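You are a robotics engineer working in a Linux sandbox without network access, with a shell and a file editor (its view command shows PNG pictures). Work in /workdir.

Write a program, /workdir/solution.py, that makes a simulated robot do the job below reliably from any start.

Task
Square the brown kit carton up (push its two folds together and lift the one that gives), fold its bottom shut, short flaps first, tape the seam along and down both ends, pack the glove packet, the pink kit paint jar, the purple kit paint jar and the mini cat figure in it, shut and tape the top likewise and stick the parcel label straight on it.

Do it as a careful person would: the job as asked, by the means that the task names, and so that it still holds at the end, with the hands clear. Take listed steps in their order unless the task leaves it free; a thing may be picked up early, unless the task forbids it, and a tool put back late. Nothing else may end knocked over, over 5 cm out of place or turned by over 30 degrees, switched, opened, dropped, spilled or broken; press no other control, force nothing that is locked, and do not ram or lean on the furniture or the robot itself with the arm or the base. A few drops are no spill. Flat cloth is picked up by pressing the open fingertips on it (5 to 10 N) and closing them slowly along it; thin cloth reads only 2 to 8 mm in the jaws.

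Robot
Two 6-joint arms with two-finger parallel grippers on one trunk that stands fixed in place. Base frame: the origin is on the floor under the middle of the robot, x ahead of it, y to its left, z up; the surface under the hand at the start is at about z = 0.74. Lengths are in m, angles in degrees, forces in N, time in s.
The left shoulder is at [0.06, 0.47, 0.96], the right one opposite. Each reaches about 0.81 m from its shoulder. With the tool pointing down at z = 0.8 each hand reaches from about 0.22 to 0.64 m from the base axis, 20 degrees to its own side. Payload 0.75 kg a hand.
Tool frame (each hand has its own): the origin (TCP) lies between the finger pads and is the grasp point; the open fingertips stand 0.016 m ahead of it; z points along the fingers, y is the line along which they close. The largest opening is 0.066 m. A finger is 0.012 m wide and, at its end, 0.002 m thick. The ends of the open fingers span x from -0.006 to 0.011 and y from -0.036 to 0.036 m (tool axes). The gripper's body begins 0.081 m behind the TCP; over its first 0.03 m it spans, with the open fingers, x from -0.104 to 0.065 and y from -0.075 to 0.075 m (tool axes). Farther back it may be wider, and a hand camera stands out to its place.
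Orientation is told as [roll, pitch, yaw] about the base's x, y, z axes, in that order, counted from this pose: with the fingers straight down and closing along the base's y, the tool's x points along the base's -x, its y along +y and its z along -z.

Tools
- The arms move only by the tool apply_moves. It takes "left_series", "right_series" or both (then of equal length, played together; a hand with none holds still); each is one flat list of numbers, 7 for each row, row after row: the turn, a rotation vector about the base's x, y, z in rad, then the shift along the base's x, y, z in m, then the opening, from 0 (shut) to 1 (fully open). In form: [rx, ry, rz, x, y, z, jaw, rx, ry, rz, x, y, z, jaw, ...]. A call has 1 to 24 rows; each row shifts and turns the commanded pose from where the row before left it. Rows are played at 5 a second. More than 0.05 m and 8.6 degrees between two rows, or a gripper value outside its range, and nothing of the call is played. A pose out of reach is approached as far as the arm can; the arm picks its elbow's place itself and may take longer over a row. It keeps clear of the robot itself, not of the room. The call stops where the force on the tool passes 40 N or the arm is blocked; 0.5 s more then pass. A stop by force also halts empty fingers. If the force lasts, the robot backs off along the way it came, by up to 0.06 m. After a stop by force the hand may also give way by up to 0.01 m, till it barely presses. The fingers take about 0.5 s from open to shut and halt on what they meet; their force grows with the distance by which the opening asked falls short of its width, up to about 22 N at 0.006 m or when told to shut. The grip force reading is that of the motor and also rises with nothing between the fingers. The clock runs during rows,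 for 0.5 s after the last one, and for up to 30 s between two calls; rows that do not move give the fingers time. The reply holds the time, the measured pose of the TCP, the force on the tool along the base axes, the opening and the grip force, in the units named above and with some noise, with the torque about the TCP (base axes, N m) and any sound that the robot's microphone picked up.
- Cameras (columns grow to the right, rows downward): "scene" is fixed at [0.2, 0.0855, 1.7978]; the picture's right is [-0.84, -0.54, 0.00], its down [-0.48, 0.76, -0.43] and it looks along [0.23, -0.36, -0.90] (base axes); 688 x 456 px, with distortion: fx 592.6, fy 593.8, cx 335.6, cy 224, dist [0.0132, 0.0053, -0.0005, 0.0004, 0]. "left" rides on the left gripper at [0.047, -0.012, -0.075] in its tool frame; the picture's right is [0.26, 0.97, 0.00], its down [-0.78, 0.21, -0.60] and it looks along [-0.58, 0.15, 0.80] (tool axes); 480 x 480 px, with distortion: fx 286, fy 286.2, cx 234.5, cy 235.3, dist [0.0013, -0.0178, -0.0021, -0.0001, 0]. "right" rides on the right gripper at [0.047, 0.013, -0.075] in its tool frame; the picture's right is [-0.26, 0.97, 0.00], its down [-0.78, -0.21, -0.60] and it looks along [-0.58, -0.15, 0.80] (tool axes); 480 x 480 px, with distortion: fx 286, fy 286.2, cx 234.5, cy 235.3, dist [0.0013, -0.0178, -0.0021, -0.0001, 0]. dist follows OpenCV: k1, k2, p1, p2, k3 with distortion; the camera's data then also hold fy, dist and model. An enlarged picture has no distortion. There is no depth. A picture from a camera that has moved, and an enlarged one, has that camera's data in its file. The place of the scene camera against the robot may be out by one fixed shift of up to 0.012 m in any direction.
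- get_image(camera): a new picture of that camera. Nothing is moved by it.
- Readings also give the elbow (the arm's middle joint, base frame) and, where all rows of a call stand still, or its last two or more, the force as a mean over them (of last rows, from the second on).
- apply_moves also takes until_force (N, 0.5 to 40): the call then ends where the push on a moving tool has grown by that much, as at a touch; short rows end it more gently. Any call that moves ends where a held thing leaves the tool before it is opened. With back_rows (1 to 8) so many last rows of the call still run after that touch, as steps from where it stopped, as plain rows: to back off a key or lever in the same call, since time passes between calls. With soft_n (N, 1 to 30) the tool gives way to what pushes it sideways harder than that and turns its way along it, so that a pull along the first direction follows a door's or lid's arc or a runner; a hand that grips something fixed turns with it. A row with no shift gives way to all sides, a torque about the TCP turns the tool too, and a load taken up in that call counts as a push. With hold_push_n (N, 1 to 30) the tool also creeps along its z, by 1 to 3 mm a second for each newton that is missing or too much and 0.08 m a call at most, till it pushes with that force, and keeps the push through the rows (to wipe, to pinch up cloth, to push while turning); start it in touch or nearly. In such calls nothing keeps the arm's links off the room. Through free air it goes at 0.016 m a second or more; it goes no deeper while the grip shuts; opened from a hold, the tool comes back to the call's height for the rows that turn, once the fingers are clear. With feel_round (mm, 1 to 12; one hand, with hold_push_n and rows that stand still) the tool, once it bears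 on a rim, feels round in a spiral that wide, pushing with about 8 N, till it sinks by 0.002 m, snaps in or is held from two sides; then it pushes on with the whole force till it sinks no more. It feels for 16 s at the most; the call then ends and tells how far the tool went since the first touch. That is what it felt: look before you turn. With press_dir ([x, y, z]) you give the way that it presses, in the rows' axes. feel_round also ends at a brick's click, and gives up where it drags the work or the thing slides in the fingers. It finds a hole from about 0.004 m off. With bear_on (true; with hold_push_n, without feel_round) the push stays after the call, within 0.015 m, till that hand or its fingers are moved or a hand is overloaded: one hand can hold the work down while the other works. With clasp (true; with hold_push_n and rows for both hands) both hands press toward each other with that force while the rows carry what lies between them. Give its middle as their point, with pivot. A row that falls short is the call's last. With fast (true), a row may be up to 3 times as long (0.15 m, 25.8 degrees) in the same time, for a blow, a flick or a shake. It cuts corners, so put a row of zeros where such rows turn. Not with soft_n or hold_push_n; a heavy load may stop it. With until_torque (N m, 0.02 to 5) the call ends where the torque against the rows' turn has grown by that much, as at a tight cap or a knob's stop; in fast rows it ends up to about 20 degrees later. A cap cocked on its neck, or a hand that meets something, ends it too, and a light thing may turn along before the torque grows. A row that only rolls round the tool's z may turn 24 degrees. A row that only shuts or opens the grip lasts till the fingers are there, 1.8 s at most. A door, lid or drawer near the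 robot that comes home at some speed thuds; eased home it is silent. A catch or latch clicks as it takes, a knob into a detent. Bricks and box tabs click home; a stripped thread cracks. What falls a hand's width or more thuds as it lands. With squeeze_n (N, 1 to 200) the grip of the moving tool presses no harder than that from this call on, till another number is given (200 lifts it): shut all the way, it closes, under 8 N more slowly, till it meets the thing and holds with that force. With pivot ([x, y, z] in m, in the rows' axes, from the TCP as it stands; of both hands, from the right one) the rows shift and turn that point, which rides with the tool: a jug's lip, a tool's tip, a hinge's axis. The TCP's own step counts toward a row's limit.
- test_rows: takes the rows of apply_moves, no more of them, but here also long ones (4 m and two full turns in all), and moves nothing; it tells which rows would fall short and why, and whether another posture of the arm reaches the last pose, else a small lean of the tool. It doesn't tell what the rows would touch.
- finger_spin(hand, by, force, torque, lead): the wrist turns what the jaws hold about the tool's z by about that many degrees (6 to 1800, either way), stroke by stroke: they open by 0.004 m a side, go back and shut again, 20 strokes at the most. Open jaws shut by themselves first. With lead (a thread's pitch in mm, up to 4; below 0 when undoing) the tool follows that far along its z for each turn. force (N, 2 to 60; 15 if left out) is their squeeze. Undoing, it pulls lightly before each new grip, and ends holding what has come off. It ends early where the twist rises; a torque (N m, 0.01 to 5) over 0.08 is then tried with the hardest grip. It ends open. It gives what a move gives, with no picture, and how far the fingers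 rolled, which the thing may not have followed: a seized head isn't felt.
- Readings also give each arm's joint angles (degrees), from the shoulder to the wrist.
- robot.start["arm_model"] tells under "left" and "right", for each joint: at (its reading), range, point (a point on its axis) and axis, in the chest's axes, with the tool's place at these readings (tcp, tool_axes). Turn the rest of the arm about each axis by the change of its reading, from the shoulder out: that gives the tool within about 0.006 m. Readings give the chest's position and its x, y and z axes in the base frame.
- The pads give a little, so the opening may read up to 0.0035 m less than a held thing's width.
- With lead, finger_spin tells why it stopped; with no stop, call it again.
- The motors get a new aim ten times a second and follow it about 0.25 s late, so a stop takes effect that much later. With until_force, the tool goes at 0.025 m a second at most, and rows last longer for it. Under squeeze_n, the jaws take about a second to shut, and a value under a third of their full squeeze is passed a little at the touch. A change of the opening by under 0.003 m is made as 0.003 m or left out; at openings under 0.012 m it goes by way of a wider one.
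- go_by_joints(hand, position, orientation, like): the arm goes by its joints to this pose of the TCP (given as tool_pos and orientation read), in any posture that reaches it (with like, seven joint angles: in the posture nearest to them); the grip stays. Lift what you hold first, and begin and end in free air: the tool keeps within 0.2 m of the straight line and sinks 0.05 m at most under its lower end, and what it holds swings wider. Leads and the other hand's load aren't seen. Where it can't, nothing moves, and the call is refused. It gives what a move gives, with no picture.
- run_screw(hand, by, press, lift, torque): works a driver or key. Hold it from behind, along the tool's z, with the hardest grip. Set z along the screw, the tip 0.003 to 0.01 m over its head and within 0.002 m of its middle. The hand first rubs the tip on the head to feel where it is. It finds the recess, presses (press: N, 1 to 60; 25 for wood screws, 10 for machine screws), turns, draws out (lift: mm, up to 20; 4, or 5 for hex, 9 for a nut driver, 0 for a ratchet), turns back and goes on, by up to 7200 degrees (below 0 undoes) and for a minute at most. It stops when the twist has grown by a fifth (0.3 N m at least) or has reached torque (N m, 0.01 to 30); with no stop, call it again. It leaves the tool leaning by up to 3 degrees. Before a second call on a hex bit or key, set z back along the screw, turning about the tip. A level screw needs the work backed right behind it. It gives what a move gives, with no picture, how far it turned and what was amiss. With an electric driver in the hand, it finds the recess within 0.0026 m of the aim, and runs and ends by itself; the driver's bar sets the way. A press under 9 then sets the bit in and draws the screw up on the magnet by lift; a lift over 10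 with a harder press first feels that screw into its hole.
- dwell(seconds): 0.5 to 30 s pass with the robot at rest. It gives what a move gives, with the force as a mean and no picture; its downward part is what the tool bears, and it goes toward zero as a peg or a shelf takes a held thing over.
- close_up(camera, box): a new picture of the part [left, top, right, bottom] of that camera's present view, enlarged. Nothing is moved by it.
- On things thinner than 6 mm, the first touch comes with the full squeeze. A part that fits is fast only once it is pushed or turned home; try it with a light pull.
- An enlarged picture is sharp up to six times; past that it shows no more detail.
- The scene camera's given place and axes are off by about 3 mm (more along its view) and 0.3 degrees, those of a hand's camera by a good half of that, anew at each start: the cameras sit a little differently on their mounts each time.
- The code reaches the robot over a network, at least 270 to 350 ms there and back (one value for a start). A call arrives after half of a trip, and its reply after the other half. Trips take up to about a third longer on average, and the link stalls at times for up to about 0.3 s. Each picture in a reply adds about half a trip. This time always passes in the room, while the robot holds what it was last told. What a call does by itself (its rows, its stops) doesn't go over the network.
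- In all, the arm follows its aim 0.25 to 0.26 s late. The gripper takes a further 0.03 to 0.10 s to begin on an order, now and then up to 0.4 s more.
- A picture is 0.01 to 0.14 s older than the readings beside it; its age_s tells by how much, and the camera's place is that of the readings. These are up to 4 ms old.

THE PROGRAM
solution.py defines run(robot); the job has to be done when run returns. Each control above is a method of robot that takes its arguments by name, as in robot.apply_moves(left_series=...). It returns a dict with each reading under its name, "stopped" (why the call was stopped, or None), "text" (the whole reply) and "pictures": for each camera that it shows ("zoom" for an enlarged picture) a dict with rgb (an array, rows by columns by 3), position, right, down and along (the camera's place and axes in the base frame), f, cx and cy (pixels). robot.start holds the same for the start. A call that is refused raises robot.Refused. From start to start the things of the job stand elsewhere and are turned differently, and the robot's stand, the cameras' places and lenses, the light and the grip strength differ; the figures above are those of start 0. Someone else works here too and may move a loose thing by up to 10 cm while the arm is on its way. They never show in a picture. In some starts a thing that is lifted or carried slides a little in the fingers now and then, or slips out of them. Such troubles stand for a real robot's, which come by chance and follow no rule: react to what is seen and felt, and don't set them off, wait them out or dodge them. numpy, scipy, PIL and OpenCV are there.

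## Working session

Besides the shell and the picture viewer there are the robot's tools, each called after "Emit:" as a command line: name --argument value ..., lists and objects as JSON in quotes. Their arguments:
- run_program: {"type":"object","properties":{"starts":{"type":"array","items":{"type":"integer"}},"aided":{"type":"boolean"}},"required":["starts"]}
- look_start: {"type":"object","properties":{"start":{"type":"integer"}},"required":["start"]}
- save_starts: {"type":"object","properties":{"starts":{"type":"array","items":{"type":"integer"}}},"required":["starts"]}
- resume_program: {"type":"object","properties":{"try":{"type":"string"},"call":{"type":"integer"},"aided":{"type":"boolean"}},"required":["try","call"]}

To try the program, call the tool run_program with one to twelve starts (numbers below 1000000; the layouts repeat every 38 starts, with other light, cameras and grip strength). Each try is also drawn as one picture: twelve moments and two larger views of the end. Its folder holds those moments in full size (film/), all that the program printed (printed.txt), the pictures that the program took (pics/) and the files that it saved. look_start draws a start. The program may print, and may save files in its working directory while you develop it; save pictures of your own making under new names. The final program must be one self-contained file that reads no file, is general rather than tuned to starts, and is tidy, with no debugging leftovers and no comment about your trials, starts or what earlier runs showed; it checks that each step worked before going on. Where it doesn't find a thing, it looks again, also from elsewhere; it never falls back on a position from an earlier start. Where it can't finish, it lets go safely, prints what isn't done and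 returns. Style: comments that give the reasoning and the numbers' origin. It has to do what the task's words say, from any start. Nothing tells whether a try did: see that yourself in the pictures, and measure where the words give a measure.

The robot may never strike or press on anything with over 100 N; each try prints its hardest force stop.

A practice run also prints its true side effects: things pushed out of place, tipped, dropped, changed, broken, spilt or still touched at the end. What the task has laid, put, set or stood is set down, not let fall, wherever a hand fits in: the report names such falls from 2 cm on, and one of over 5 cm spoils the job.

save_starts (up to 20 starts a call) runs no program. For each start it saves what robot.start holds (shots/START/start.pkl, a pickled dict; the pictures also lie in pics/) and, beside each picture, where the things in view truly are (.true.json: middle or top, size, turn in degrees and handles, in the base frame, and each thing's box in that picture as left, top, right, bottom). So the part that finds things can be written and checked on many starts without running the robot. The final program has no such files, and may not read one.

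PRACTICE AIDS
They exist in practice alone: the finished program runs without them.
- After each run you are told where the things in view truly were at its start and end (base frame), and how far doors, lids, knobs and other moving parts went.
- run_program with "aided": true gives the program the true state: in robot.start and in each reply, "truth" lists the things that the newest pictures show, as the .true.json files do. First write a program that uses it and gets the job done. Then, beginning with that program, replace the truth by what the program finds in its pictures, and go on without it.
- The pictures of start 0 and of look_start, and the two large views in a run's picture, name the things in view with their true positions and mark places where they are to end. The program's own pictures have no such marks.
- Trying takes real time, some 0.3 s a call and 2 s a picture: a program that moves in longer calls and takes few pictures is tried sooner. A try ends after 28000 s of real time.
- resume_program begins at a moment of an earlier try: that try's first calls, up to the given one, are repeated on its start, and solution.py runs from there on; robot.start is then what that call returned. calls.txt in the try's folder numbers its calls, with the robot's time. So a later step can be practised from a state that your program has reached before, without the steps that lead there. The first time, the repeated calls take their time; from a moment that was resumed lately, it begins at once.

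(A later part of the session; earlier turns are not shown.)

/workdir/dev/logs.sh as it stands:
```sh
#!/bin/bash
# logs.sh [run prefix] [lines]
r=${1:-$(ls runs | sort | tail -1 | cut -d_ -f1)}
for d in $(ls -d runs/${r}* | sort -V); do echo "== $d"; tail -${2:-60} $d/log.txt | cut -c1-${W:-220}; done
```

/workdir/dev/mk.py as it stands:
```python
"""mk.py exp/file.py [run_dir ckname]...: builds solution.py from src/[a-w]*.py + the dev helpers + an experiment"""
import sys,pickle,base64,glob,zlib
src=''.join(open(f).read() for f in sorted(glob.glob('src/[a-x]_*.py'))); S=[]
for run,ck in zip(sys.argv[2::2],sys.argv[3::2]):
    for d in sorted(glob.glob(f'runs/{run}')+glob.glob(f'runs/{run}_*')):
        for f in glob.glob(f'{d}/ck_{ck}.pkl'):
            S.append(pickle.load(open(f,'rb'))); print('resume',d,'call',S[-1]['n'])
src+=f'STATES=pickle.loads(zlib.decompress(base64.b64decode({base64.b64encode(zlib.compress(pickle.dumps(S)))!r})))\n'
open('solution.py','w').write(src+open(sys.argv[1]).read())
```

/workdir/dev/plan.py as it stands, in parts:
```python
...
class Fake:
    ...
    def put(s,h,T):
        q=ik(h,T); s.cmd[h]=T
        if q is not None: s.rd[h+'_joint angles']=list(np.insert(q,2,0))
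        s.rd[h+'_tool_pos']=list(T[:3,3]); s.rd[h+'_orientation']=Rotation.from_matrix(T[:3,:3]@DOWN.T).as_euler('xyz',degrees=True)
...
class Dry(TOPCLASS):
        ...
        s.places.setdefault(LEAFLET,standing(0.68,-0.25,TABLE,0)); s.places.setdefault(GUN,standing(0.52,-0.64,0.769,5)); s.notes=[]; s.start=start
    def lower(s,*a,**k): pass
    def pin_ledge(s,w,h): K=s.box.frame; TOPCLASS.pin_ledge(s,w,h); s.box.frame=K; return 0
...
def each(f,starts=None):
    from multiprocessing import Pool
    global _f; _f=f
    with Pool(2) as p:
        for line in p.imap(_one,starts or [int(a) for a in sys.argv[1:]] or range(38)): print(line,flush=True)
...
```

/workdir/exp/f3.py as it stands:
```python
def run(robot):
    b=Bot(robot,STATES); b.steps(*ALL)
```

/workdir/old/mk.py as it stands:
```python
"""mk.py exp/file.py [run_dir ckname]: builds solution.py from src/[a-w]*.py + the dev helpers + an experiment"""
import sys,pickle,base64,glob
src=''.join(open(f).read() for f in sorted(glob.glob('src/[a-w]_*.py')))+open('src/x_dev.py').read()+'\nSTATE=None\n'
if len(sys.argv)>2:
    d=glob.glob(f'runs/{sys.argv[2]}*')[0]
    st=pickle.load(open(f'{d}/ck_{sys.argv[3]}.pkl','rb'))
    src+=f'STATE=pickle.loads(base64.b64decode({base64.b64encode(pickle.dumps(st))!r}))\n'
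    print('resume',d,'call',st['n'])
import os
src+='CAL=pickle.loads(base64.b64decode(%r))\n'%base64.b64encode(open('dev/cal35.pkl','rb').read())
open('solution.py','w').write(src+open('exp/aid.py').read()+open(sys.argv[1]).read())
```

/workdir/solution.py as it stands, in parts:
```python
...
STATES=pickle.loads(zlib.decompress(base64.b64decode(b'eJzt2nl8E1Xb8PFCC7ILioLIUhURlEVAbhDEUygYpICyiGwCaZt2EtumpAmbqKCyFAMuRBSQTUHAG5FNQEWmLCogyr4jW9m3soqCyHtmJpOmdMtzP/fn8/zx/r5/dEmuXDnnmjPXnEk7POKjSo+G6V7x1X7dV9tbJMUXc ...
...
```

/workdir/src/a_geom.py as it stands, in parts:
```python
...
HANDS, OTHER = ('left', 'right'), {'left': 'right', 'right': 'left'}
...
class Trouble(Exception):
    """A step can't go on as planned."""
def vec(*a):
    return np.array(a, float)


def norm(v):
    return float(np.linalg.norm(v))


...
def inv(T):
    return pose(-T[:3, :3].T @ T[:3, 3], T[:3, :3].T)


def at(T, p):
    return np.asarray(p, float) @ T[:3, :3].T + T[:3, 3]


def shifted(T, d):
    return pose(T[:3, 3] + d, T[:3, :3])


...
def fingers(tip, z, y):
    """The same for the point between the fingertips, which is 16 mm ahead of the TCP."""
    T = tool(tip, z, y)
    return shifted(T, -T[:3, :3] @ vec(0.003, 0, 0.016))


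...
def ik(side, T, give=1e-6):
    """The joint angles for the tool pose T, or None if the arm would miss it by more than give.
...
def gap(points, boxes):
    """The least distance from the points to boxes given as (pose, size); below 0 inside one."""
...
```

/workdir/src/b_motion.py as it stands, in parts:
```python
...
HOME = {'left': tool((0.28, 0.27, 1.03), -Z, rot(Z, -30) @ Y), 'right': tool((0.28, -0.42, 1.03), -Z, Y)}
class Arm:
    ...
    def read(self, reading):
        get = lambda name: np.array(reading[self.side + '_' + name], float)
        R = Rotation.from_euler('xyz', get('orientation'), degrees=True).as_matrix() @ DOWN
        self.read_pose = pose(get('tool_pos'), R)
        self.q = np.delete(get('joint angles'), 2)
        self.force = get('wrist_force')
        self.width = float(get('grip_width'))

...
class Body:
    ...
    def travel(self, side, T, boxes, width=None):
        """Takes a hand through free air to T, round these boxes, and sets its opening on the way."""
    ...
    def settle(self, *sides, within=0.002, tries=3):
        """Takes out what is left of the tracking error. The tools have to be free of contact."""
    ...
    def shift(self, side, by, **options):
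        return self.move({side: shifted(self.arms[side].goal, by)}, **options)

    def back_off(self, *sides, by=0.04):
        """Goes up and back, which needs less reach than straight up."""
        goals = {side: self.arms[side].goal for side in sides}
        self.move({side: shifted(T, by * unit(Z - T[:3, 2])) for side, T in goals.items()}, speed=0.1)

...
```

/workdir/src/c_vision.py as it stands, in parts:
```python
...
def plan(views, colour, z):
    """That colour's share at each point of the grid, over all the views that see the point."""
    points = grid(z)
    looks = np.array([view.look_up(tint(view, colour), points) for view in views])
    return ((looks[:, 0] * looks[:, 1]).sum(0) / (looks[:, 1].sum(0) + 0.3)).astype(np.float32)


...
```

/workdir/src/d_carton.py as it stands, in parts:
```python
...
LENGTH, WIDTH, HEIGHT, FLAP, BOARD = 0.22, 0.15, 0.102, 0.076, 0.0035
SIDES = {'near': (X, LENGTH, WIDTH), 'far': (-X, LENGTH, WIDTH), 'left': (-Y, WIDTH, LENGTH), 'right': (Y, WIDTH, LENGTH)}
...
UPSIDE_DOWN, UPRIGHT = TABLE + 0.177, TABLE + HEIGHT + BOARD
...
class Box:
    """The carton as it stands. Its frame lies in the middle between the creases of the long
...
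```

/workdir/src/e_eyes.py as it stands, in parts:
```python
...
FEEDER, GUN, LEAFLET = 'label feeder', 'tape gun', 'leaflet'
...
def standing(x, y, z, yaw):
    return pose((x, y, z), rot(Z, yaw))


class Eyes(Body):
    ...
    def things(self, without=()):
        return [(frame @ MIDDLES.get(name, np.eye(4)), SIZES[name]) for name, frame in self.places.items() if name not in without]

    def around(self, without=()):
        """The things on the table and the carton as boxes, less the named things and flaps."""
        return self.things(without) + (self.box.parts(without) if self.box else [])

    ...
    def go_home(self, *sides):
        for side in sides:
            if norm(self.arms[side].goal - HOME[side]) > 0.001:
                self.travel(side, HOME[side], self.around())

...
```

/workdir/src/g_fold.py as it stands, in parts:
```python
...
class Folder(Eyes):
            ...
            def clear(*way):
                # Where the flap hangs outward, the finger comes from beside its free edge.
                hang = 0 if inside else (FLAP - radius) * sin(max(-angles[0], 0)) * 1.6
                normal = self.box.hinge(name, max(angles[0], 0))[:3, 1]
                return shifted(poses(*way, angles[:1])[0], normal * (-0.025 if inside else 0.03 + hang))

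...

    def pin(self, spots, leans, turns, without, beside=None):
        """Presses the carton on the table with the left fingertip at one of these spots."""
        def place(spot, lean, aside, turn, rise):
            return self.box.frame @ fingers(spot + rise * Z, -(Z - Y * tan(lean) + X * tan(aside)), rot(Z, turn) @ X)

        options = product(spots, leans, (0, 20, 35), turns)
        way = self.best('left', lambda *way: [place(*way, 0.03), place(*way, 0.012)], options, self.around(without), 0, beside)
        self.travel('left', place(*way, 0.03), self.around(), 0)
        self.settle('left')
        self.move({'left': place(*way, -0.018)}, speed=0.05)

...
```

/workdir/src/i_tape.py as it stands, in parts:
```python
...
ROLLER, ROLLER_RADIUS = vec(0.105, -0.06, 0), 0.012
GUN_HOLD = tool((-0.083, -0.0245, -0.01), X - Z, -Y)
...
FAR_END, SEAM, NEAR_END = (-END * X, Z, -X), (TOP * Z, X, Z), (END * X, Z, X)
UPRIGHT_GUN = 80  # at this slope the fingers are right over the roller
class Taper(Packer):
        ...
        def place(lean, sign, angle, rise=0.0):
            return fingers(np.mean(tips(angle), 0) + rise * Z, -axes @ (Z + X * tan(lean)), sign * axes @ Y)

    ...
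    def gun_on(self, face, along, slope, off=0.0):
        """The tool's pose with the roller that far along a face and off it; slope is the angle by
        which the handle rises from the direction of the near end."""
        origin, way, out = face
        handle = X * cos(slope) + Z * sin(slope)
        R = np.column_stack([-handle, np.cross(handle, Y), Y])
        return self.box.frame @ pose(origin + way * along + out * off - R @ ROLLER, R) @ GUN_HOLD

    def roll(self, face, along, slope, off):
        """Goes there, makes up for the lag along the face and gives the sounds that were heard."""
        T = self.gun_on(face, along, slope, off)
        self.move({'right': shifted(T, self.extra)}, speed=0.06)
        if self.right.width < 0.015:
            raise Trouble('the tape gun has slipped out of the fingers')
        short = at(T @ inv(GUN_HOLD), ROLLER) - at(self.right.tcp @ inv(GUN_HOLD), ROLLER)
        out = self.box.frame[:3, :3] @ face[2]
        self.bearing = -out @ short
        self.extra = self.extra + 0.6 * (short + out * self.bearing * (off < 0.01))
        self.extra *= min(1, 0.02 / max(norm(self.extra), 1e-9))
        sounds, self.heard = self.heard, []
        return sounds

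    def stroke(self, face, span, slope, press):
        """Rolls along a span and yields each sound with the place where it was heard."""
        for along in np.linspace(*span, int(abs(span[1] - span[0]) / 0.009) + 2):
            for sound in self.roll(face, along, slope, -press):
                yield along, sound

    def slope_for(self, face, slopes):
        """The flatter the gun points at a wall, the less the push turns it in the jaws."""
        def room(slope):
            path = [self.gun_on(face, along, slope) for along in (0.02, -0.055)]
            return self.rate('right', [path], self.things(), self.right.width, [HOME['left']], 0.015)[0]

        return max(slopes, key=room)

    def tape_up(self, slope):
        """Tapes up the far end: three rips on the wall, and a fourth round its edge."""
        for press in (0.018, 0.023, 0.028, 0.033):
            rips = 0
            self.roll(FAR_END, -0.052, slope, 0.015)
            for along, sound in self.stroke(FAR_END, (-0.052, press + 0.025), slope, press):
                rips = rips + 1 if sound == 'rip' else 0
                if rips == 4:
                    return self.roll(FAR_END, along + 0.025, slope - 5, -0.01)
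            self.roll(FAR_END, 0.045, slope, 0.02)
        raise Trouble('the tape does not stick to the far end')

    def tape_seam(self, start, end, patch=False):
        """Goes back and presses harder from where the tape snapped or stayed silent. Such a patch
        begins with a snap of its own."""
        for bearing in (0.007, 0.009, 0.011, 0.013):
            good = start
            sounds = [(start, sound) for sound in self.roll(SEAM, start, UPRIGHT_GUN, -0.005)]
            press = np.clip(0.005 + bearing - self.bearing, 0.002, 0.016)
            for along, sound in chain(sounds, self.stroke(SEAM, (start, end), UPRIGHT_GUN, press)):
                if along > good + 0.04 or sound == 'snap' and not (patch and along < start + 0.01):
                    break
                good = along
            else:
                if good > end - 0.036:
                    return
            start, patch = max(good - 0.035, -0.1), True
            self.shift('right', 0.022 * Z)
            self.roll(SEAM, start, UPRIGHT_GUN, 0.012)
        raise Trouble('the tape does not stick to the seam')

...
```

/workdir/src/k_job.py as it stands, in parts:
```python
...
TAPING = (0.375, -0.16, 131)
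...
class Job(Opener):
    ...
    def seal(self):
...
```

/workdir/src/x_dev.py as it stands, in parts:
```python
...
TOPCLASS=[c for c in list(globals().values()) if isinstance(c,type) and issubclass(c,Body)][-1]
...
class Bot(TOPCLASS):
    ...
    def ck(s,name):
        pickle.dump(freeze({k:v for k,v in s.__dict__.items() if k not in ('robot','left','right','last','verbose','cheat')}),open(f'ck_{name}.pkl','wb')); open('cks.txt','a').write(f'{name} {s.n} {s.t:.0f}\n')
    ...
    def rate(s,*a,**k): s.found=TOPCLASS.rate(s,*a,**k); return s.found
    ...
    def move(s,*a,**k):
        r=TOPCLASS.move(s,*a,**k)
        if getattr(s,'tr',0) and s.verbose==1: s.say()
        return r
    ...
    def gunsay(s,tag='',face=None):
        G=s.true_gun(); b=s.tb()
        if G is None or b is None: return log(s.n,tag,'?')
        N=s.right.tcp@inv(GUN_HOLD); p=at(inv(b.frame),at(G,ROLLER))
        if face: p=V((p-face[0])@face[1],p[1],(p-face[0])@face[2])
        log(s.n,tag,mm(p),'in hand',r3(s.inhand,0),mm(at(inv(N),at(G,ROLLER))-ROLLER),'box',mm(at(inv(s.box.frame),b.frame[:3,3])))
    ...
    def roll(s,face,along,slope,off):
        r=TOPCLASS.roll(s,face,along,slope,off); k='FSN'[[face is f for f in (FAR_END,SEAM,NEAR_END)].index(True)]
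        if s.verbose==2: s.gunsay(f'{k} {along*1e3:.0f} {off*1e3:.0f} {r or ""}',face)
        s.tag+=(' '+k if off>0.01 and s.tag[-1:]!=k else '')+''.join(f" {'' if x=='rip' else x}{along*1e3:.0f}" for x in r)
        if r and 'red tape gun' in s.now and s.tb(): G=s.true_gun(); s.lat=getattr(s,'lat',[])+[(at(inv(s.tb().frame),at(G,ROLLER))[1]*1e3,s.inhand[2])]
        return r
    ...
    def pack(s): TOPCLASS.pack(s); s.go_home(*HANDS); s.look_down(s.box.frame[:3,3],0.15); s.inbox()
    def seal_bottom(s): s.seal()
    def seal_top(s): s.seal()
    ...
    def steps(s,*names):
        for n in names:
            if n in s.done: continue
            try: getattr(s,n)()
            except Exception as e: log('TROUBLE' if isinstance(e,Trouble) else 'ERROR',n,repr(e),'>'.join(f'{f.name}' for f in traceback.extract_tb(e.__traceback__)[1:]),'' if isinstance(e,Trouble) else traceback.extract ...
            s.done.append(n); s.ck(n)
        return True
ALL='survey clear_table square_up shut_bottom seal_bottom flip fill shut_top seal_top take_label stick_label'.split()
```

View /workdir/v/a.png

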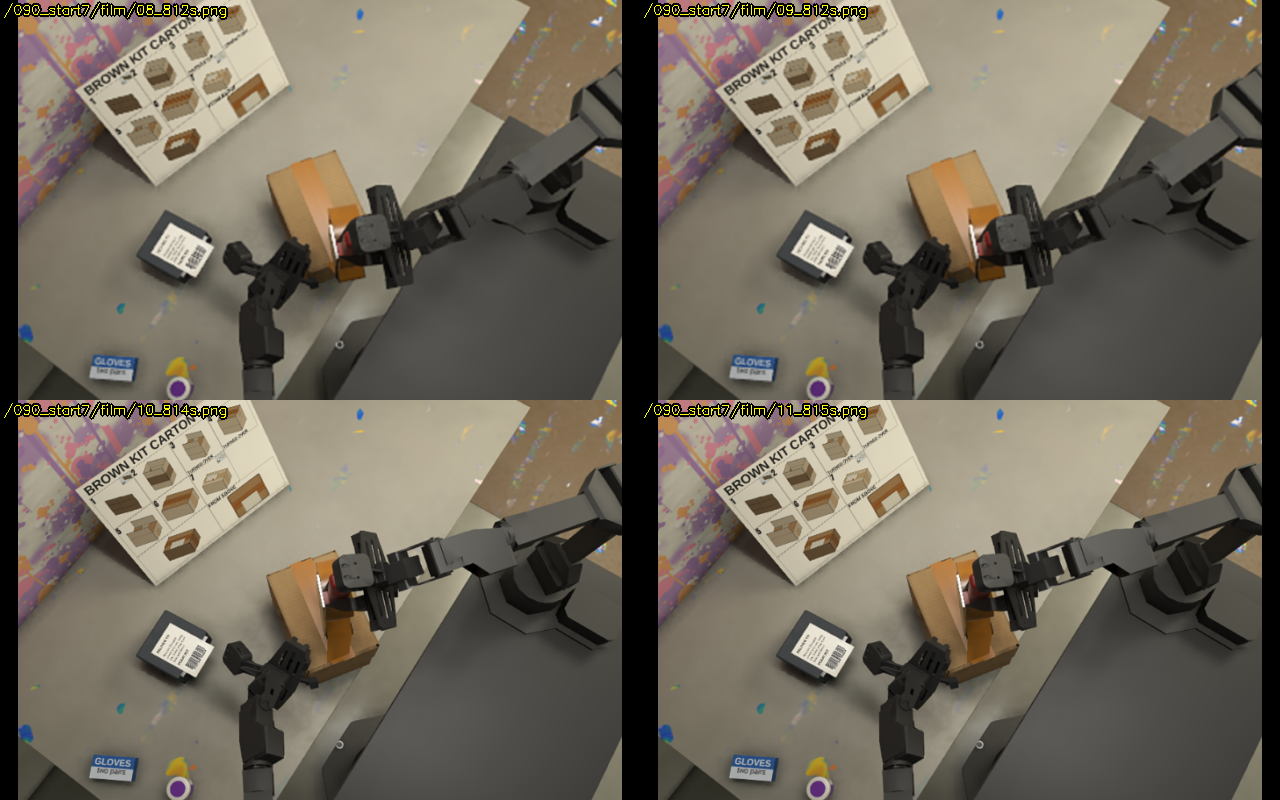

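```bash
cd /workdir; python3 - <<'E'
s=open('src/i_tape.py').read()
a=s.index("    def tape_seam(self")
s=s[:a]+'''    def tape_seam(self, start, end):
        """Goes back and presses harder from where the tape snapped or stayed silent. Such a patch
        may begin with a snap of its own."""
        for patch, bearing in enumerate((0.01, 0.012, 0.014)):
            good = start
            sounds = [(start, sound) for sound in self.roll(SEAM, start, UPRIGHT_GUN, -0.008)]
            press = np.clip(0.008 + bearing - self.bearing, 0.005, 0.018)
            for along, sound in chain(sounds, self.stroke(SEAM, (start, end), UPRIGHT_GUN, press)):
                if along > good + 0.04 or sound == 'snap' and not (patch and along < start + 0.01):
                    break
                good = along
            else:
                if good > end - 0.036:
                    return
            start = max(good - 0.035, -0.1)
            self.shift('right', 0.025 * Z)
            self.roll(SEAM, start, UPRIGHT_GUN, 0.012)
        raise Trouble('the tape does not stick to the seam')

    def tape_down(self, slope):
        """Takes the strip on down the near end. The gun yields downward under the push, so that
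        grows only till the tape is heard, which has to be before the roller has sunk by 2 cm."""
        sounds = self.roll(NEAR_END, 0.003, slope, 0.012)
        for press in (0, 0.006, 0.012, 0.018, 0.024):
            sounds += self.roll(NEAR_END, 0.003, slope, -press)
            if sounds:
                break
        for _, sound in self.stroke(NEAR_END, (0.003, -0.06), slope, max(press, 0.012) + 0.004):
            sounds.append(sound)
            if len(sounds) == 3:
                break
        self.shift('right', 0.035 * self.box.frame[:3, 0], speed=0.06)
        if sounds != ['rip'] * 3:
            raise Trouble('the tape does not stick to the near end')

    def tape(self):
        """Lays one strip up the far end, along the seam and down the near end. Its way is checked
        by ear: it rips once for each 2 cm that stick, and snaps where it starts anew after a gap."""
        first, last = self.slope_for(FAR_END, (142, 135, 128, 121)), self.slope_for(NEAR_END, (25, 31, 37))
        self.extra = np.zeros(3)
        self.travel('right', self.gun_on(FAR_END, -0.052, first, 0.025), self.around())
        self.settle('right')
        self.tape_up(first)
        self.roll(SEAM, -0.1, 110, 0.025)
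        self.roll(SEAM, -0.092, UPRIGHT_GUN, 0.012)
        self.tape_seam(-0.092, 0)
        # The tape and the roller now hold the flaps, and the left hand can give up the seam.
        self.back_off('left', by=0.05)
        self.travel('left', self.box.frame @ fingers((0.05, -0.14, 0.06), Y - Z, X), self.around(), 0)
        self.ck('half')
        self.tape_seam(0, 0.115)
        self.roll(SEAM, 0.115, UPRIGHT_GUN, 0.012)
        self.roll(NEAR_END, 0.03, last, 0.012)
        # Held down in line with the gun's push, the carton doesn't swing away from it.
        self.pin([vec(x, 0, BOARD) for x in (0, 0.025, 0.05)], (20, 35, 45), range(0, 360, 45), SIDES,
                 [self.gun_on(NEAR_END, along, last) for along in (0.03, -0.05)], 0.03)
        self.tape_down(last)
        # The blade cuts the tape once the roller is 9 cm from the last place where it sticks.
        self.roll(NEAR_END, 0.095, last + 10, 0.03)
        self.back_off('left', by=0.06)


'''
open('src/i_tape.py','w').write(s)
s=open('src/g_fold.py').read()
s=s.replace("def pin(self, spots, leans, turns, without, beside=None):","def pin(self, spots, leans, turns, without, beside=None, depth=0.018):").replace("self.move({'left': place(*way, -0.018)}, speed=0.05)","self.move({'left': place(*way, -depth)}, speed=0.05)")
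open('src/g_fold.py','w').write(s)
s=open('src/x_dev.py').read()
s=s.replace("    def seal_bottom(s)","""    def tape_down(s,*a):
        s.gunsay('near',NEAR_END); v=s.verbose; s.verbose=2
        try: TOPCLASS.tape_down(s,*a)
        finally: s.verbose=v
    def seal_bottom(s)""")
open('src/x_dev.py','w').write(s)
s=open('dev/plan.py').read()
s=s.replace("    def lower(s","    def ck(s,n): pass\n    def lower(s")
open('dev/plan.py','w').write(s)
E
cat > /tmp/g3.py <<'E'
exec(open('/workdir/dev/plan.py').read())
def f(b):
    b.places={k:v for k,v in b.places.items() if k in (LEAFLET,FEEDER,GUN)}; P0=dict(b.places); out=[]
    for T in (TAPING,(0.388,-0.143,137),(0.365,-0.17,127)):
      for z in (UPSIDE_DOWN,UPRIGHT):
        b.places=dict(P0); b.box=Box(standing(*T[:2],z,T[2])); b.box.flaps.update(near=90,far=90)
        if z==UPRIGHT: b.box.flaps.update(left=-55,right=-55)
        b.notes.clear()
        for h in HANDS: b.arms[h].aim=ik(h,HOME[h]); b.arms[h].sent=HOME[h]; b.robot.put(h,HOME[h]); b.arms[h].load=np.zeros((0,3)); b.arms[h].read(b.robot.rd)
        try:
            sl=(b.slope_for(FAR_END, (142, 135, 128, 121)), b.slope_for(NEAR_END, (25, 31, 37))); b.seal(); out.append(f"{T} {z:.2f} {sl} "+' '.join(b.notes)+str(b.way))
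        except Trouble as e: out.append(f"{T} {z:.2f} {e} {' '.join(b.notes)}")
    b.notes=[]; return '\n'+'\n'.join(out)
each(f)
E
OMP_NUM_THREADS=1 python3 /tmp/g3.py 34 30;  python3 dev/mk.py exp/f3.py 083_start1 shut_bottom 084_start7 shut_bottom
```

```text
34  
(0.375, -0.16, 131) 0.92 the left hand cannot reach [ 0.46 -0.02  0.99] bend.l3 bend.r4 hold_s.l30
(0.375, -0.16, 131) 0.85 the left hand cannot reach [ 0.46 -0.02  0.91] bend.l3 bend.r4 hold_s.l30
(0.388, -0.143, 137) 0.92 the left hand cannot reach [0.46 0.   0.99] bend.l3 bend.r4 hold_s.l30
(0.388, -0.143, 137) 0.85 the left hand cannot reach [0.46 0.   0.91] bend.l3 bend.r4 hold_s.l30
(0.365, -0.17, 127) 0.92 the left hand cannot reach [ 0.46 -0.04  0.99] bend.l3 bend.r4 hold_s.l30
(0.365, -0.17, 127) 0.85 the left hand cannot reach [ 0.46 -0.04  0.91] bend.l3 bend.r4 hold_s.l30 [318 calls 1343 rows 11s]
30  
(0.375, -0.16, 131) 0.92 the left hand cannot reach [ 0.46 -0.02  0.99] bend.l3 bend.r4 hold_s.l30
(0.375, -0.16, 131) 0.85 the left hand cannot reach [ 0.46 -0.02  0.91] bend.l3 bend.r4 hold_s.l30
(0.388, -0.143, 137) 0.92 the left hand cannot reach [0.46 0.   0.99] bend.l3 bend.r4 hold_s.l30
(0.388, -0.143, 137) 0.85 the left hand cannot reach [0.46 0.   0.91] bend.l3 bend.r4 hold_s.l30
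(0.365, -0.17, 127) 0.92 the left hand cannot reach [ 0.46 -0.04  0.99] bend.l3 bend.r4 hold_s.l30
(0.365, -0.17, 127) 0.85 the left hand cannot reach [ 0.46 -0.04  0.91] bend.l3 bend.r4 hold_s.l30 [308 calls 1216 rows 10s]
resume runs/083_start1 call 247
resume runs/084_start7 call 316
```

```bash
cd /workdir; python3 - <<'E'
s=open('src/i_tape.py').read()
s=s.replace("        self.travel('left', self.box.frame @ fingers((0.05, -0.14, 0.06), Y - Z, X), self.around(), 0)\n","        self.go_home('left')\n")
open('src/i_tape.py','w').write(s)
E
OMP_NUM_THREADS=1 python3 /tmp/g3.py 34 30;  python3 dev/mk.py exp/f3.py 083_start1 shut_bottom 084_start7 shut_bottom
```

```text
34  
(0.375, -0.16, 131) 0.92 (142, 25) bend.l3 bend.r4 hold_s.l30 pin.l21(array([0.025, 0.   , 0.004]), 35, 35, 315)
(0.375, -0.16, 131) 0.85 (135, 25) bend.l3 bend.r4 hold_s.l30 pin.l26(array([0.025, 0.   , 0.004]), 35, 35, 315)
(0.388, -0.143, 137) 0.92 (128, 25) bend.l3 bend.r4 hold_s.l30 pin.l26(array([0.025, 0.   , 0.004]), 35, 35, 315)
(0.388, -0.143, 137) 0.85 (121, 25) bend.l3 bend.r4 hold_s.l30 pin.l26(array([0.025, 0.   , 0.004]), 35, 35, 315)
(0.365, -0.17, 127) 0.92 (142, 25) bend.l3 bend.r4 hold_s.l30 pin.l12(array([0.025, 0.   , 0.004]), 35, 35, 315)
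(0.365, -0.17, 127) 0.85 (142, 25) bend.l3 bend.r4 hold_s.l30 pin.l25(array([0.025, 0.   , 0.004]), 35, 35, 315) [542 calls 2618 rows 19s]
30  
(0.375, -0.16, 131) 0.92 (142, 25) bend.l3 bend.r4 hold_s.l30 pin.l21(array([0.025, 0.   , 0.004]), 35, 35, 315)
(0.375, -0.16, 131) 0.85 (135, 25) bend.l3 bend.r4 hold_s.l30 pin.l26(array([0.025, 0.   , 0.004]), 35, 35, 315)
(0.388, -0.143, 137) 0.92 (135, 25) bend.l3 bend.r4 hold_s.l30 pin.l26(array([0.025, 0.   , 0.004]), 35, 35, 315)
(0.388, -0.143, 137) 0.85 (128, 25) bend.l3 bend.r4 hold_s.l30 pin.l26(array([0.025, 0.   , 0.004]), 35, 35, 315)
(0.365, -0.17, 127) 0.92 (142, 25) bend.l3 bend.r4 hold_s.l30 pin.l12(array([0.025, 0.   , 0.004]), 35, 35, 315)
(0.365, -0.17, 127) 0.85 (142, 25) bend.l3 bend.r4 hold_s.l30 pin.l25(array([0.025, 0.   , 0.004]), 35, 35, 315) [525 calls 2411 rows 19s]
resume runs/083_start1 call 247
resume runs/084_start7 call 316
```

Emit:
resume_program --try "084_start7" --call 316 --aided true

```text
start 7: the program ran to its end; ended at 729 s after 101 calls; force stops 0; side effects: kit carton back bottom is still touched; kit carton front bottom is still touched; pk gun is still touched; picture: runs/091_start7/film.png
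truly, at the start (base frame, m): brown kit carton middle [0.417, -0.251, 0.742], turned -78.0 degrees; glove packet middle [0.494, -0.038, 0.753], turned 94.0 degrees; brown kit carton inside top [0.374, -0.26, 0.818], turned -78.0 degrees; kit paint jar middle [0.52, 0.164, 0.765], turned -27.0 degrees; kit paint jar middle [0.619, -0.094, 0.765], turned -123.0 degrees; mini cat figure middle [0.375, 0.024, 0.778], turned 122.0 degrees; parcel label middle [0.617, 0.068, 0.815], turned -84.0 degrees; brown kit carton left wall middle [0.41, -0.217, 0.748], turned to 2.0 degrees (shut 90.0, open 0.0); brown kit carton left bottom flap middle [0.327, -0.234, 0.748], turned to 0.0 degrees (shut 90.0, open 0.0); brown kit carton front bottom flap middle [0.33, -0.269, 0.742], turned to 0.0 degrees (shut 90.0, open 0.0); brown kit carton back wall middle [0.448, -0.398, 0.751], turned to 178.0 degrees (shut 90.0, open 0.0); brown kit carton back bottom flap middle [0.361, -0.416, 0.751], turned to 0.0 degrees (shut 90.0, open 0.0); brown kit carton left top flap middle [0.493, -0.199, 0.748], turned to 0.0 degrees (shut 90.0, open 0.0); brown kit carton front top flap middle [0.504, -0.233, 0.742], turned to 0.0 degrees (shut 90.0, open 0.0); brown kit carton back top flap middle [0.535, -0.38, 0.751], turned to 0.0 degrees (shut 90.0, open 0.0); red tape gun middle [0.487, -0.636, 0.769], turned -10.0 degrees
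truly, at the end (base frame, m): brown kit carton middle [0.332, -0.21, 0.866], turned -42.0 degrees; glove packet middle [0.6, 0.35, 0.753], turned -151.0 degrees; brown kit carton inside top [0.384, -0.153, 0.911], turned -42.0 degrees; kit paint jar middle [0.37, 0.375, 0.765], turned 12.0 degrees; kit paint jar middle [0.453, 0.303, 0.765], turned 26.0 degrees; mini cat figure middle [0.453, 0.377, 0.778], turned 145.0 degrees; parcel label middle [0.617, 0.068, 0.815], turned -84.0 degrees; brown kit carton left bottom flap middle [0.329, -0.105, 0.912], turned to 91.3 degrees (shut 90.0, open 0.0); brown kit carton back bottom flap middle [0.412, -0.126, 0.917], turned to 90.4 degrees (shut 90.0, open 0.0); brown kit carton front bottom flap middle [0.358, -0.181, 0.917], turned to 90.4 degrees (shut 90.0, open 0.0); red tape gun middle [0.186, 0.018, 0.942], turned -47.0 degrees; brown kit carton left wall middle [0.301, -0.079, 0.866], turned to 88.8 degrees (shut 90.0, open 0.0); brown kit carton back wall middle [0.437, -0.097, 0.866], turned to 91.2 degrees (shut 90.0, open 0.0); brown kit carton right bottom flap middle [0.44, -0.202, 0.911], turned to 93.2 degrees (shut 90.0, open 0.0); brown kit carton right wall middle [0.468, -0.228, 0.866], turned to 88.8 degrees (shut 90.0, open 0.0); brown kit carton left top flap middle [0.301, -0.079, 0.782], turned to -0.2 degrees (shut 90.0, open 0.0)
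truly, parts that move: brown kit carton left wall turns from 90 (shut) to 0 (open) degrees: 2 at the start, 2 to 89.2 on the way, 88.8 at the end; brown kit carton left bottom flap turns from 90 (shut) to 0 (open) degrees: 0 at the start, 0 to 91.3 on the way, 91.3 at the end; brown kit carton front bottom flap turns from 90 (shut) to 0 (open) degrees: 0 at the start, -1.4 to 90.4 on the way, 90.4 at the end; brown kit carton back wall turns from 90 (shut) to 0 (open) degrees: 178 at the start, 90.8 to 178 on the way, 91.2 at the end; brown kit carton back bottom flap turns from 90 (shut) to 0 (open) degrees: 0 at the start, -1.1 to 90.4 on the way, 90.4 at the end; brown kit carton left top flap turns from 90 (shut) to 0 (open) degrees: 0 at the start, -0.2 to 0 on the way, -0.2 at the end; brown kit carton front top flap turns from 90 (shut) to 0 (open) degrees: 0 at the start, 0 to 3.8 on the way, 1.7 at the end; brown kit carton back top flap turns from 90 (shut) to 0 (open) degrees: 0 at the start, -0.4 to 3.1 on the way, 0.6 at the end
```

```bash
cd /workdir; W=260 dev/logs.sh
```

```text
== runs/091_start7
resumed 316 ['survey', 'clear_table', 'square_up', 'shut_bottom']
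316 best seal>fold_long>bend left [0.0, -40.0, -20.0, -0.6] 4
316 best seal>fold_long>bend right [0.0, -40.0, 270.0, 0.0] 4
333 seal [387, -144, 917] h136.3 sk0.8 n90 f93 l51 r53 d[2, 3],2
342 gun w21.8 [-1, 3, 0]
403 near [31, -1, 10] in hand [0, 1, 0] [2, 6, -2] box [-2, -1, 0]
404 N 3 12  [5, -4, 11] in hand [-1, 2, 0] [2, 5, -4] box [-2, 0, 0]
405 N 3 0  [2, -2, 0] in hand [0, 1, 0] [1, 4, -3] box [-2, 0, 0]
406 N 3 -6 ['rip'] [7, -4, -5] in hand [0, 2, 0] [1, 4, -3] box [-2, 0, 0]
407 N 3 -16  [6, -4, -5] in hand [0, 1, -1] [1, 1, 0] box [-2, 0, 0]
408 N -5 -16  [7, -5, -6] in hand [0, 0, -1] [1, 2, 1] box [-2, 0, 0]
409 N -13 -16  [7, -3, -5] in hand [0, 0, 0] [1, 3, 3] box [-3, 0, 0]
410 N -21 -16  [6, -3, -4] in hand [0, -1, 2] [1, 11, 4] box [-3, 0, 0]
411 N -28 -16  [6, 6, -6] in hand [-3, -3, 7] [1, 28, 13] box [-10, 0, 0]
412 N -36 -16  [7, 5, -7] in hand [-5, -3, 8] [1, 33, 14] box [-11, -1, 0]
413 N -44 -16  [9, 6, -8] in hand [-8, -4, 10] [1, 39, 16] box [-11, -1, 0]
414 N -52 -16  [9, 7, -9] in hand [-10, -4, 11] [0, 44, 18] box [-11, -1, 0]
415 N -60 -16  [9, 6, -8] in hand [-12, -5, 12] [-1, 46, 18] box [-11, -1, 0]
416 tape  F -35 -26 -0 17 S -84 -67 -42 -25 -8 9 27 44 62 80 S N 3 | lat,rot [-6, -1] [0, 3]
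TROUBLE seal_bottom Trouble('the tape does not stick to the near end') seal_bottom>seal>tape>tape>tape_down>tape_down 
```

```bash
cd /workdir; python3 - <<'E'
import cv2
a=cv2.imread('runs/091_start7/film.png'); print(a.shape)
import glob
f=sorted(glob.glob('runs/091_start7/pics/*scene.png'))[-1]; b=cv2.imread(f); print(f,b.shape)
cv2.imwrite('v/a.png',cv2.resize(b[150:370,270:520],None,fx=4,fy=4,interpolation=cv2.INTER_CUBIC))
E
```

```text
(1000, 1280, 3)
runs/091_start7/pics/467_scene.png (456, 688, 3)
```

View /workdir/v/a.png

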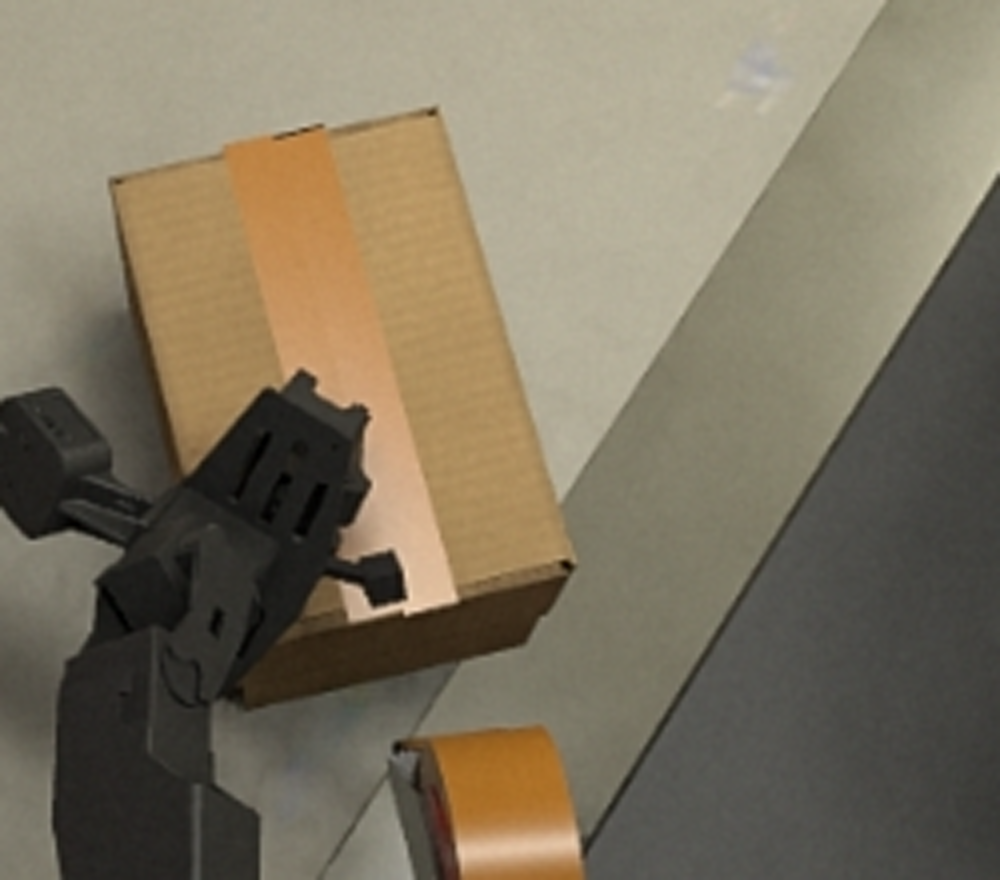

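```bash
cd /workdir; python3 - <<'E'
s=open('src/i_tape.py').read()
a=s.index("    def roll(self")
s=s[:a]+'''    def roll(self, face, along, slope, off):
        """Goes there, makes up for the lag along the face and gives the sounds that were heard."""
        T = self.gun_on(face, along, slope, off)
        self.move({'right': shifted(T, self.extra)}, speed=0.06)
        if self.right.width < 0.015:
            raise Trouble('the tape gun has slipped out of the fingers')
        self.short = at(T @ inv(GUN_HOLD), ROLLER) - at(self.right.tcp @ inv(GUN_HOLD), ROLLER)
        out = self.box.frame[:3, :3] @ face[2]
        self.extra = self.extra + 0.6 * (self.short - out * (out @ self.short) * (off < 0.01))
        self.extra *= min(1, 0.015 / max(norm(self.extra), 1e-9))
        sounds, self.heard = self.heard, []
        return sounds

    def slope_for(self, face, slopes):
        """The flatter the gun points at a wall, the less the push turns it in the jaws."""
        def room(slope):
            path = [self.gun_on(face, along, slope) for along in (0.02, -0.055)]
            return self.rate('right', [path], self.things(), self.right.width, [HOME['left']], 0.015)[0]

        return max(slopes, key=room)

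    def tape_up(self, face, slope):
        """Tapes up an end: three rips on the wall, and a fourth round its edge. The gun yields
        downward under the push, by about as much as it is pressed, so the stroke may go on high."""
        for press in (0.018, 0.023, 0.028):
            rips = 0
            self.roll(face, -0.052, slope, 0.015)
            for along in np.arange(-0.052, press + 0.03, 0.009):
                for sound in self.roll(face, along, slope, -press):
                    rips = rips + 1 if sound == 'rip' else 0
                if rips >= 4:
                    return self.roll(face, along + 0.025, slope, -0.01)
            self.roll(face, 0.045, slope, 0.02)
        raise Trouble('the tape does not stick to the end of the carton')

    def tape_seam(self, start, end):
        """Rolls along with the hand held 10 mm off its aim, which is 5 to 15 N. Where the tape snaps
        or stays silent, it goes back and presses harder; such a patch has a snap of its own."""
        for patch, bearing in enumerate((0.01, 0.012, 0.014)):
            good, press = start, bearing - 0.002
            for along in np.r_[start, np.linspace(start, end, int((end - start) / 0.009) + 2)]:
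                sounds = self.roll(SEAM, along, UPRIGHT_GUN, -press)
                press = np.clip(press + 0.7 * (bearing + self.short[2]), bearing - 0.005, bearing + 0.006)
                if along > good + 0.04 or 'snap' in sounds and not (patch and along < start + 0.01):
                    break
                good = along if sounds else good
            else:
                return
            start = max(good - 0.035, -0.1)
            self.shift('right', 0.028 * Z)
            self.roll(SEAM, start, UPRIGHT_GUN, 0.012)
        raise Trouble('the tape does not stick to the seam')

    def tape_down(self, slope):
        """Takes the strip on down the near end, and tells whether it stuck. The push grows only till
        the tape is heard, which has to be before the gun has yielded by 2 cm."""
        sounds = self.roll(NEAR_END, -0.005, slope, 0.012)
        for press in (0, 0.006, 0.012, 0.018, 0.024):
            sounds += self.roll(NEAR_END, -0.005, slope, -press)
            if sounds:
                break
        for along in np.arange(-0.012, -0.062, -0.007):
            # A roller that has caught on the edge stays behind.
            if sounds in (['rip'], ['rip'] * 2) and self.short[2] > -0.01:
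                sounds += self.roll(NEAR_END, along, slope, -max(press, 0.012) - 0.004)
        self.shift('right', 0.035 * self.box.frame[:3, 0], speed=0.06)
        return sounds == ['rip'] * 3

    def tape(self):
        """Lays one strip up the far end, along the seam and down the near end. Its way is checked
        by ear: it rips once for each 2 cm that stick, and snaps where it starts anew after a gap."""
        first, last = self.slope_for(FAR_END, (142, 135, 128, 121)), self.slope_for(NEAR_END, (25, 31, 37))
        self.extra = np.zeros(3)
        self.travel('right', self.gun_on(FAR_END, -0.052, first, 0.025), self.around())
        self.settle('right')
        self.tape_up(FAR_END, first)
        self.roll(SEAM, -0.1, 110, 0.025)
        self.roll(SEAM, -0.092, UPRIGHT_GUN, 0.012)
        self.tape_seam(-0.092, 0)
        # The tape and the roller now hold the flaps, and the left hand can give up the seam.
        self.back_off('left', by=0.05)
        self.go_home('left')
        self.tape_seam(0, 0.115)
        self.roll(SEAM, 0.115, UPRIGHT_GUN, 0.012)
        self.roll(NEAR_END, 0.03, last, 0.012)
        # Held down in line with the gun's push, the carton doesn't swing away from it.
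        self.pin([vec(x, 0, BOARD) for x in (0, 0.025)], (20, 35, 45), range(0, 360, 45), SIDES,
                 [self.gun_on(NEAR_END, along, last, -0.015) for along in (0.05, -0.05)], 0.03)
        if not self.tape_down(last):
            self.tape_up(NEAR_END, last)
        # The blade cuts the tape once the roller is 9 cm from the last place where it sticks.
        self.roll(NEAR_END, 0.125, last + 15, 0.02)
        self.back_off('left', by=0.06)


'''
open('src/i_tape.py','w').write(s)
s=open('src/x_dev.py').read()
s=s.replace("        try: TOPCLASS.tape_down(s,*a)","        try: return TOPCLASS.tape_down(s,*a) and not getattr(s,'both',0)")
open('src/x_dev.py','w').write(s)
E
sed -i 's/for T in (TAPING,.*/for T in (TAPING,(0.388,-0.143,137)):/' /tmp/g3.py; OMP_NUM_THREADS=1 python3 /tmp/g3.py 34 30
cat > exp/f8.py <<'E'
def run(robot):
    b=Bot(robot,STATES); b.both=1
    if b.steps(*ALL[:5]): b.both=0; b.steps(*ALL)
E
python3 dev/mk.py exp/f8.py 083_start1 shut_bottom 084_start7 shut_bottom
```

```text
34  
(0.375, -0.16, 131) 0.92 (142, 25) bend.l3 bend.r4 hold_s.l30 pin.l10(array([0.025, 0.   , 0.004]), 35, 35, 315)
(0.375, -0.16, 131) 0.85 (135, 25) bend.l3 bend.r4 hold_s.l30 pin.l10(array([0.025, 0.   , 0.004]), 35, 35, 315)
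(0.388, -0.143, 137) 0.92 (128, 25) bend.l3 bend.r4 hold_s.l30 pin.l15(array([0.   , 0.   , 0.004]), 45, 35, 90)
(0.388, -0.143, 137) 0.85 (121, 25) bend.l3 bend.r4 hold_s.l30 pin.l26(array([0.   , 0.   , 0.004]), 35, 35, 315) [360 calls 1767 rows 12s]
30  
(0.375, -0.16, 131) 0.92 (142, 25) bend.l3 bend.r4 hold_s.l30 pin.l10(array([0.025, 0.   , 0.004]), 35, 35, 315)
(0.375, -0.16, 131) 0.85 (135, 25) bend.l3 bend.r4 hold_s.l30 pin.l10(array([0.025, 0.   , 0.004]), 35, 35, 315)
(0.388, -0.143, 137) 0.92 (135, 25) bend.l3 bend.r4 hold_s.l30 pin.l15(array([0.   , 0.   , 0.004]), 45, 35, 90)
(0.388, -0.143, 137) 0.85 (128, 25) bend.l3 bend.r4 hold_s.l30 pin.l26(array([0.   , 0.   , 0.004]), 35, 35, 315) [350 calls 1648 rows 12s]
resume runs/083_start1 call 247
resume runs/084_start7 call 316
```

Emit:
resume_program --try "084_start7" --call 316 --aided true

```text
start 7: the program ran to its end; ended at 700 s after 82 calls; force stops 0; side effects: kit carton back bottom is still touched; kit carton front bottom is still touched; pk gun is still touched; picture: runs/092_start7/film.png
truly, at the start (base frame, m): brown kit carton middle [0.417, -0.251, 0.742], turned -78.0 degrees; glove packet middle [0.494, -0.038, 0.753], turned 94.0 degrees; brown kit carton inside top [0.374, -0.26, 0.818], turned -78.0 degrees; kit paint jar middle [0.52, 0.164, 0.765], turned -27.0 degrees; kit paint jar middle [0.619, -0.094, 0.765], turned -123.0 degrees; mini cat figure middle [0.375, 0.024, 0.778], turned 122.0 degrees; parcel label middle [0.617, 0.068, 0.815], turned -84.0 degrees; brown kit carton left wall middle [0.41, -0.217, 0.748], turned to 2.0 degrees (shut 90.0, open 0.0); brown kit carton left bottom flap middle [0.327, -0.234, 0.748], turned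 to 0.0 degrees (shut 90.0, open 0.0); brown kit carton front bottom flap middle [0.33, -0.269, 0.742], turned to 0.0 degrees (shut 90.0, open 0.0); brown kit carton back wall middle [0.448, -0.398, 0.751], turned to 178.0 degrees (shut 90.0, open 0.0); brown kit carton back bottom flap middle [0.361, -0.416, 0.751], turned to 0.0 degrees (shut 90.0, open 0.0); brown kit carton left top flap middle [0.493, -0.199, 0.748], turned to 0.0 degrees (shut 90.0, open 0.0); brown kit carton front top flap middle [0.504, -0.233, 0.742], turned to 0.0 degrees (shut 90.0, open 0.0); brown kit carton back top flap middle [0.535, -0.38, 0.751], turned to 0.0 degrees (shut 90.0, open 0.0); red tape gun middle [0.487, -0.636, 0.769], turned -10.0 degrees
truly, at the end (base frame, m): brown kit carton middle [0.322, -0.204, 0.866], turned -44.0 degrees; glove packet middle [0.6, 0.35, 0.753], turned -151.0 degrees; brown kit carton inside top [0.375, -0.149, 0.911], turned -44.0 degrees; kit paint jar middle [0.37, 0.375, 0.765], turned 12.0 degrees; kit paint jar middle [0.453, 0.303, 0.765], turned 26.0 degrees; mini cat figure middle [0.453, 0.377, 0.778], turned 145.0 degrees; parcel label middle [0.617, 0.068, 0.815], turned -84.0 degrees; brown kit carton left bottom flap middle [0.322, -0.099, 0.913], turned to 91.0 degrees (shut 90.0, open 0.0); red tape gun middle [0.588, -0.356, 1.011], turned 135.0 degrees; brown kit carton back bottom flap middle [0.403, -0.122, 0.917], turned to 90.4 degrees (shut 90.0, open 0.0); brown kit carton front bottom flap middle [0.348, -0.177, 0.917], turned to 90.4 degrees (shut 90.0, open 0.0); brown kit carton left wall middle [0.295, -0.072, 0.866], turned to 89.1 degrees (shut 90.0, open 0.0); brown kit carton back wall middle [0.43, -0.095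, 0.866], turned to 90.9 degrees (shut 90.0, open 0.0); brown kit carton right bottom flap middle [0.429, -0.2, 0.911], turned to 93.3 degrees (shut 90.0, open 0.0); brown kit carton left top flap middle [0.295, -0.072, 0.782], turned to -0.2 degrees (shut 90.0, open 0.0); brown kit carton back top flap middle [0.43, -0.095, 0.778], turned to 0.6 degrees (shut 90.0, open 0.0)
truly, parts that move: brown kit carton left wall turns from 90 (shut) to 0 (open) degrees: 2 at the start, 2 to 89.7 on the way, 89.1 at the end; brown kit carton left bottom flap turns from 90 (shut) to 0 (open) degrees: 0 at the start, 0 to 91 on the way, 91 at the end; brown kit carton front bottom flap turns from 90 (shut) to 0 (open) degrees: 0 at the start, -1.4 to 90.4 on the way, 90.4 at the end; brown kit carton back wall turns from 90 (shut) to 0 (open) degrees: 178 at the start, 90.3 to 178 on the way, 90.9 at the end; brown kit carton back bottom flap turns from 90 (shut) to 0 (open) degrees: 0 at the start, -1.1 to 90.4 on the way, 90.4 at the end; brown kit carton left top flap turns from 90 (shut) to 0 (open) degrees: 0 at the start, -0.2 to 0 on the way, -0.2 at the end; brown kit carton front top flap turns from 90 (shut) to 0 (open) degrees: 0 at the start, -0.2 to 3.2 on the way, 1.8 at the end; brown kit carton back top flap turns from 90 (shut) to 0 (open) degrees: 0 at the start, -0.4 to 2.6 on the way, 0.6 at the end
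```

```bash
cd /workdir; W=260 dev/logs.sh
```

```text
== runs/092_start7
resumed 316 ['survey', 'clear_table', 'square_up', 'shut_bottom']
316 best seal>fold_long>bend left [0.0, -40.0, -20.0, -0.6] 4
316 best seal>fold_long>bend right [0.0, -40.0, 270.0, 0.0] 4
335 seal [387, -146, 917] h136.3 sk0.5 n90 f93 l50 r53 d[2, 0],2
343 gun w21.8 [-1, 3, 0]
397 tape  F -34 -25 -7 F snap-52 -25 -16 2 F snap-52 -25 -16 11 F | lat,rot [-8, 1] [0, 7]
TROUBLE seal_bottom Trouble('the tape does not stick to the end of the carton') seal_bottom>seal>tape>tape>tape_up 
```

```bash
cd /workdir; python3 - <<'E'
s=open('src/i_tape.py').read()
s=s.replace('''        """Tapes up an end: three rips on the wall, and a fourth round its edge. The gun yields
        downward under the push, by about as much as it is pressed, so the stroke may go on high."""''','''        """Tapes up an end, which takes three rips, and round its edge. The gun yields downward
        under the push, by about as much as it is pressed, so the stroke may have to go on high."""''')
s=s.replace("""            for along in np.arange(-0.052, press + 0.03, 0.009):
                for sound in self.roll(face, along, slope, -press):
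                    rips = rips + 1 if sound == 'rip' else 0
                if rips >= 4:
                    return self.roll(face, along + 0.025, slope, -0.01)
""","""            for along in np.arange(-0.052, press + 0.01, 0.007):
                for sound in self.roll(face, along, slope, -press):
                    rips = rips + 1 if sound == 'rip' else 0
                if rips >= 3:
                    self.roll(face, along + 0.02, slope, -press)
                    self.roll(face, along + 0.048, slope, -0.008)
                    return
""")
s=s.replace("start = max(good - 0.035, -0.1)","start = max(good - 0.035, -0.108)")
s=s.replace("self.roll(SEAM, -0.092, UPRIGHT_GUN, 0.012)\n        self.tape_seam(-0.092, 0)","self.roll(SEAM, -0.099, UPRIGHT_GUN, 0.012)\n        self.tape_seam(-0.099, 0)")
open('src/i_tape.py','w').write(s)
E
grep -n "rips >= 3" src/i_tape.py; python3 dev/mk.py exp/f8.py 083_start1 shut_bottom 084_start7 shut_bottom
```

```text
98:                if rips >= 3:
resume runs/083_start1 call 247
resume runs/084_start7 call 316
```

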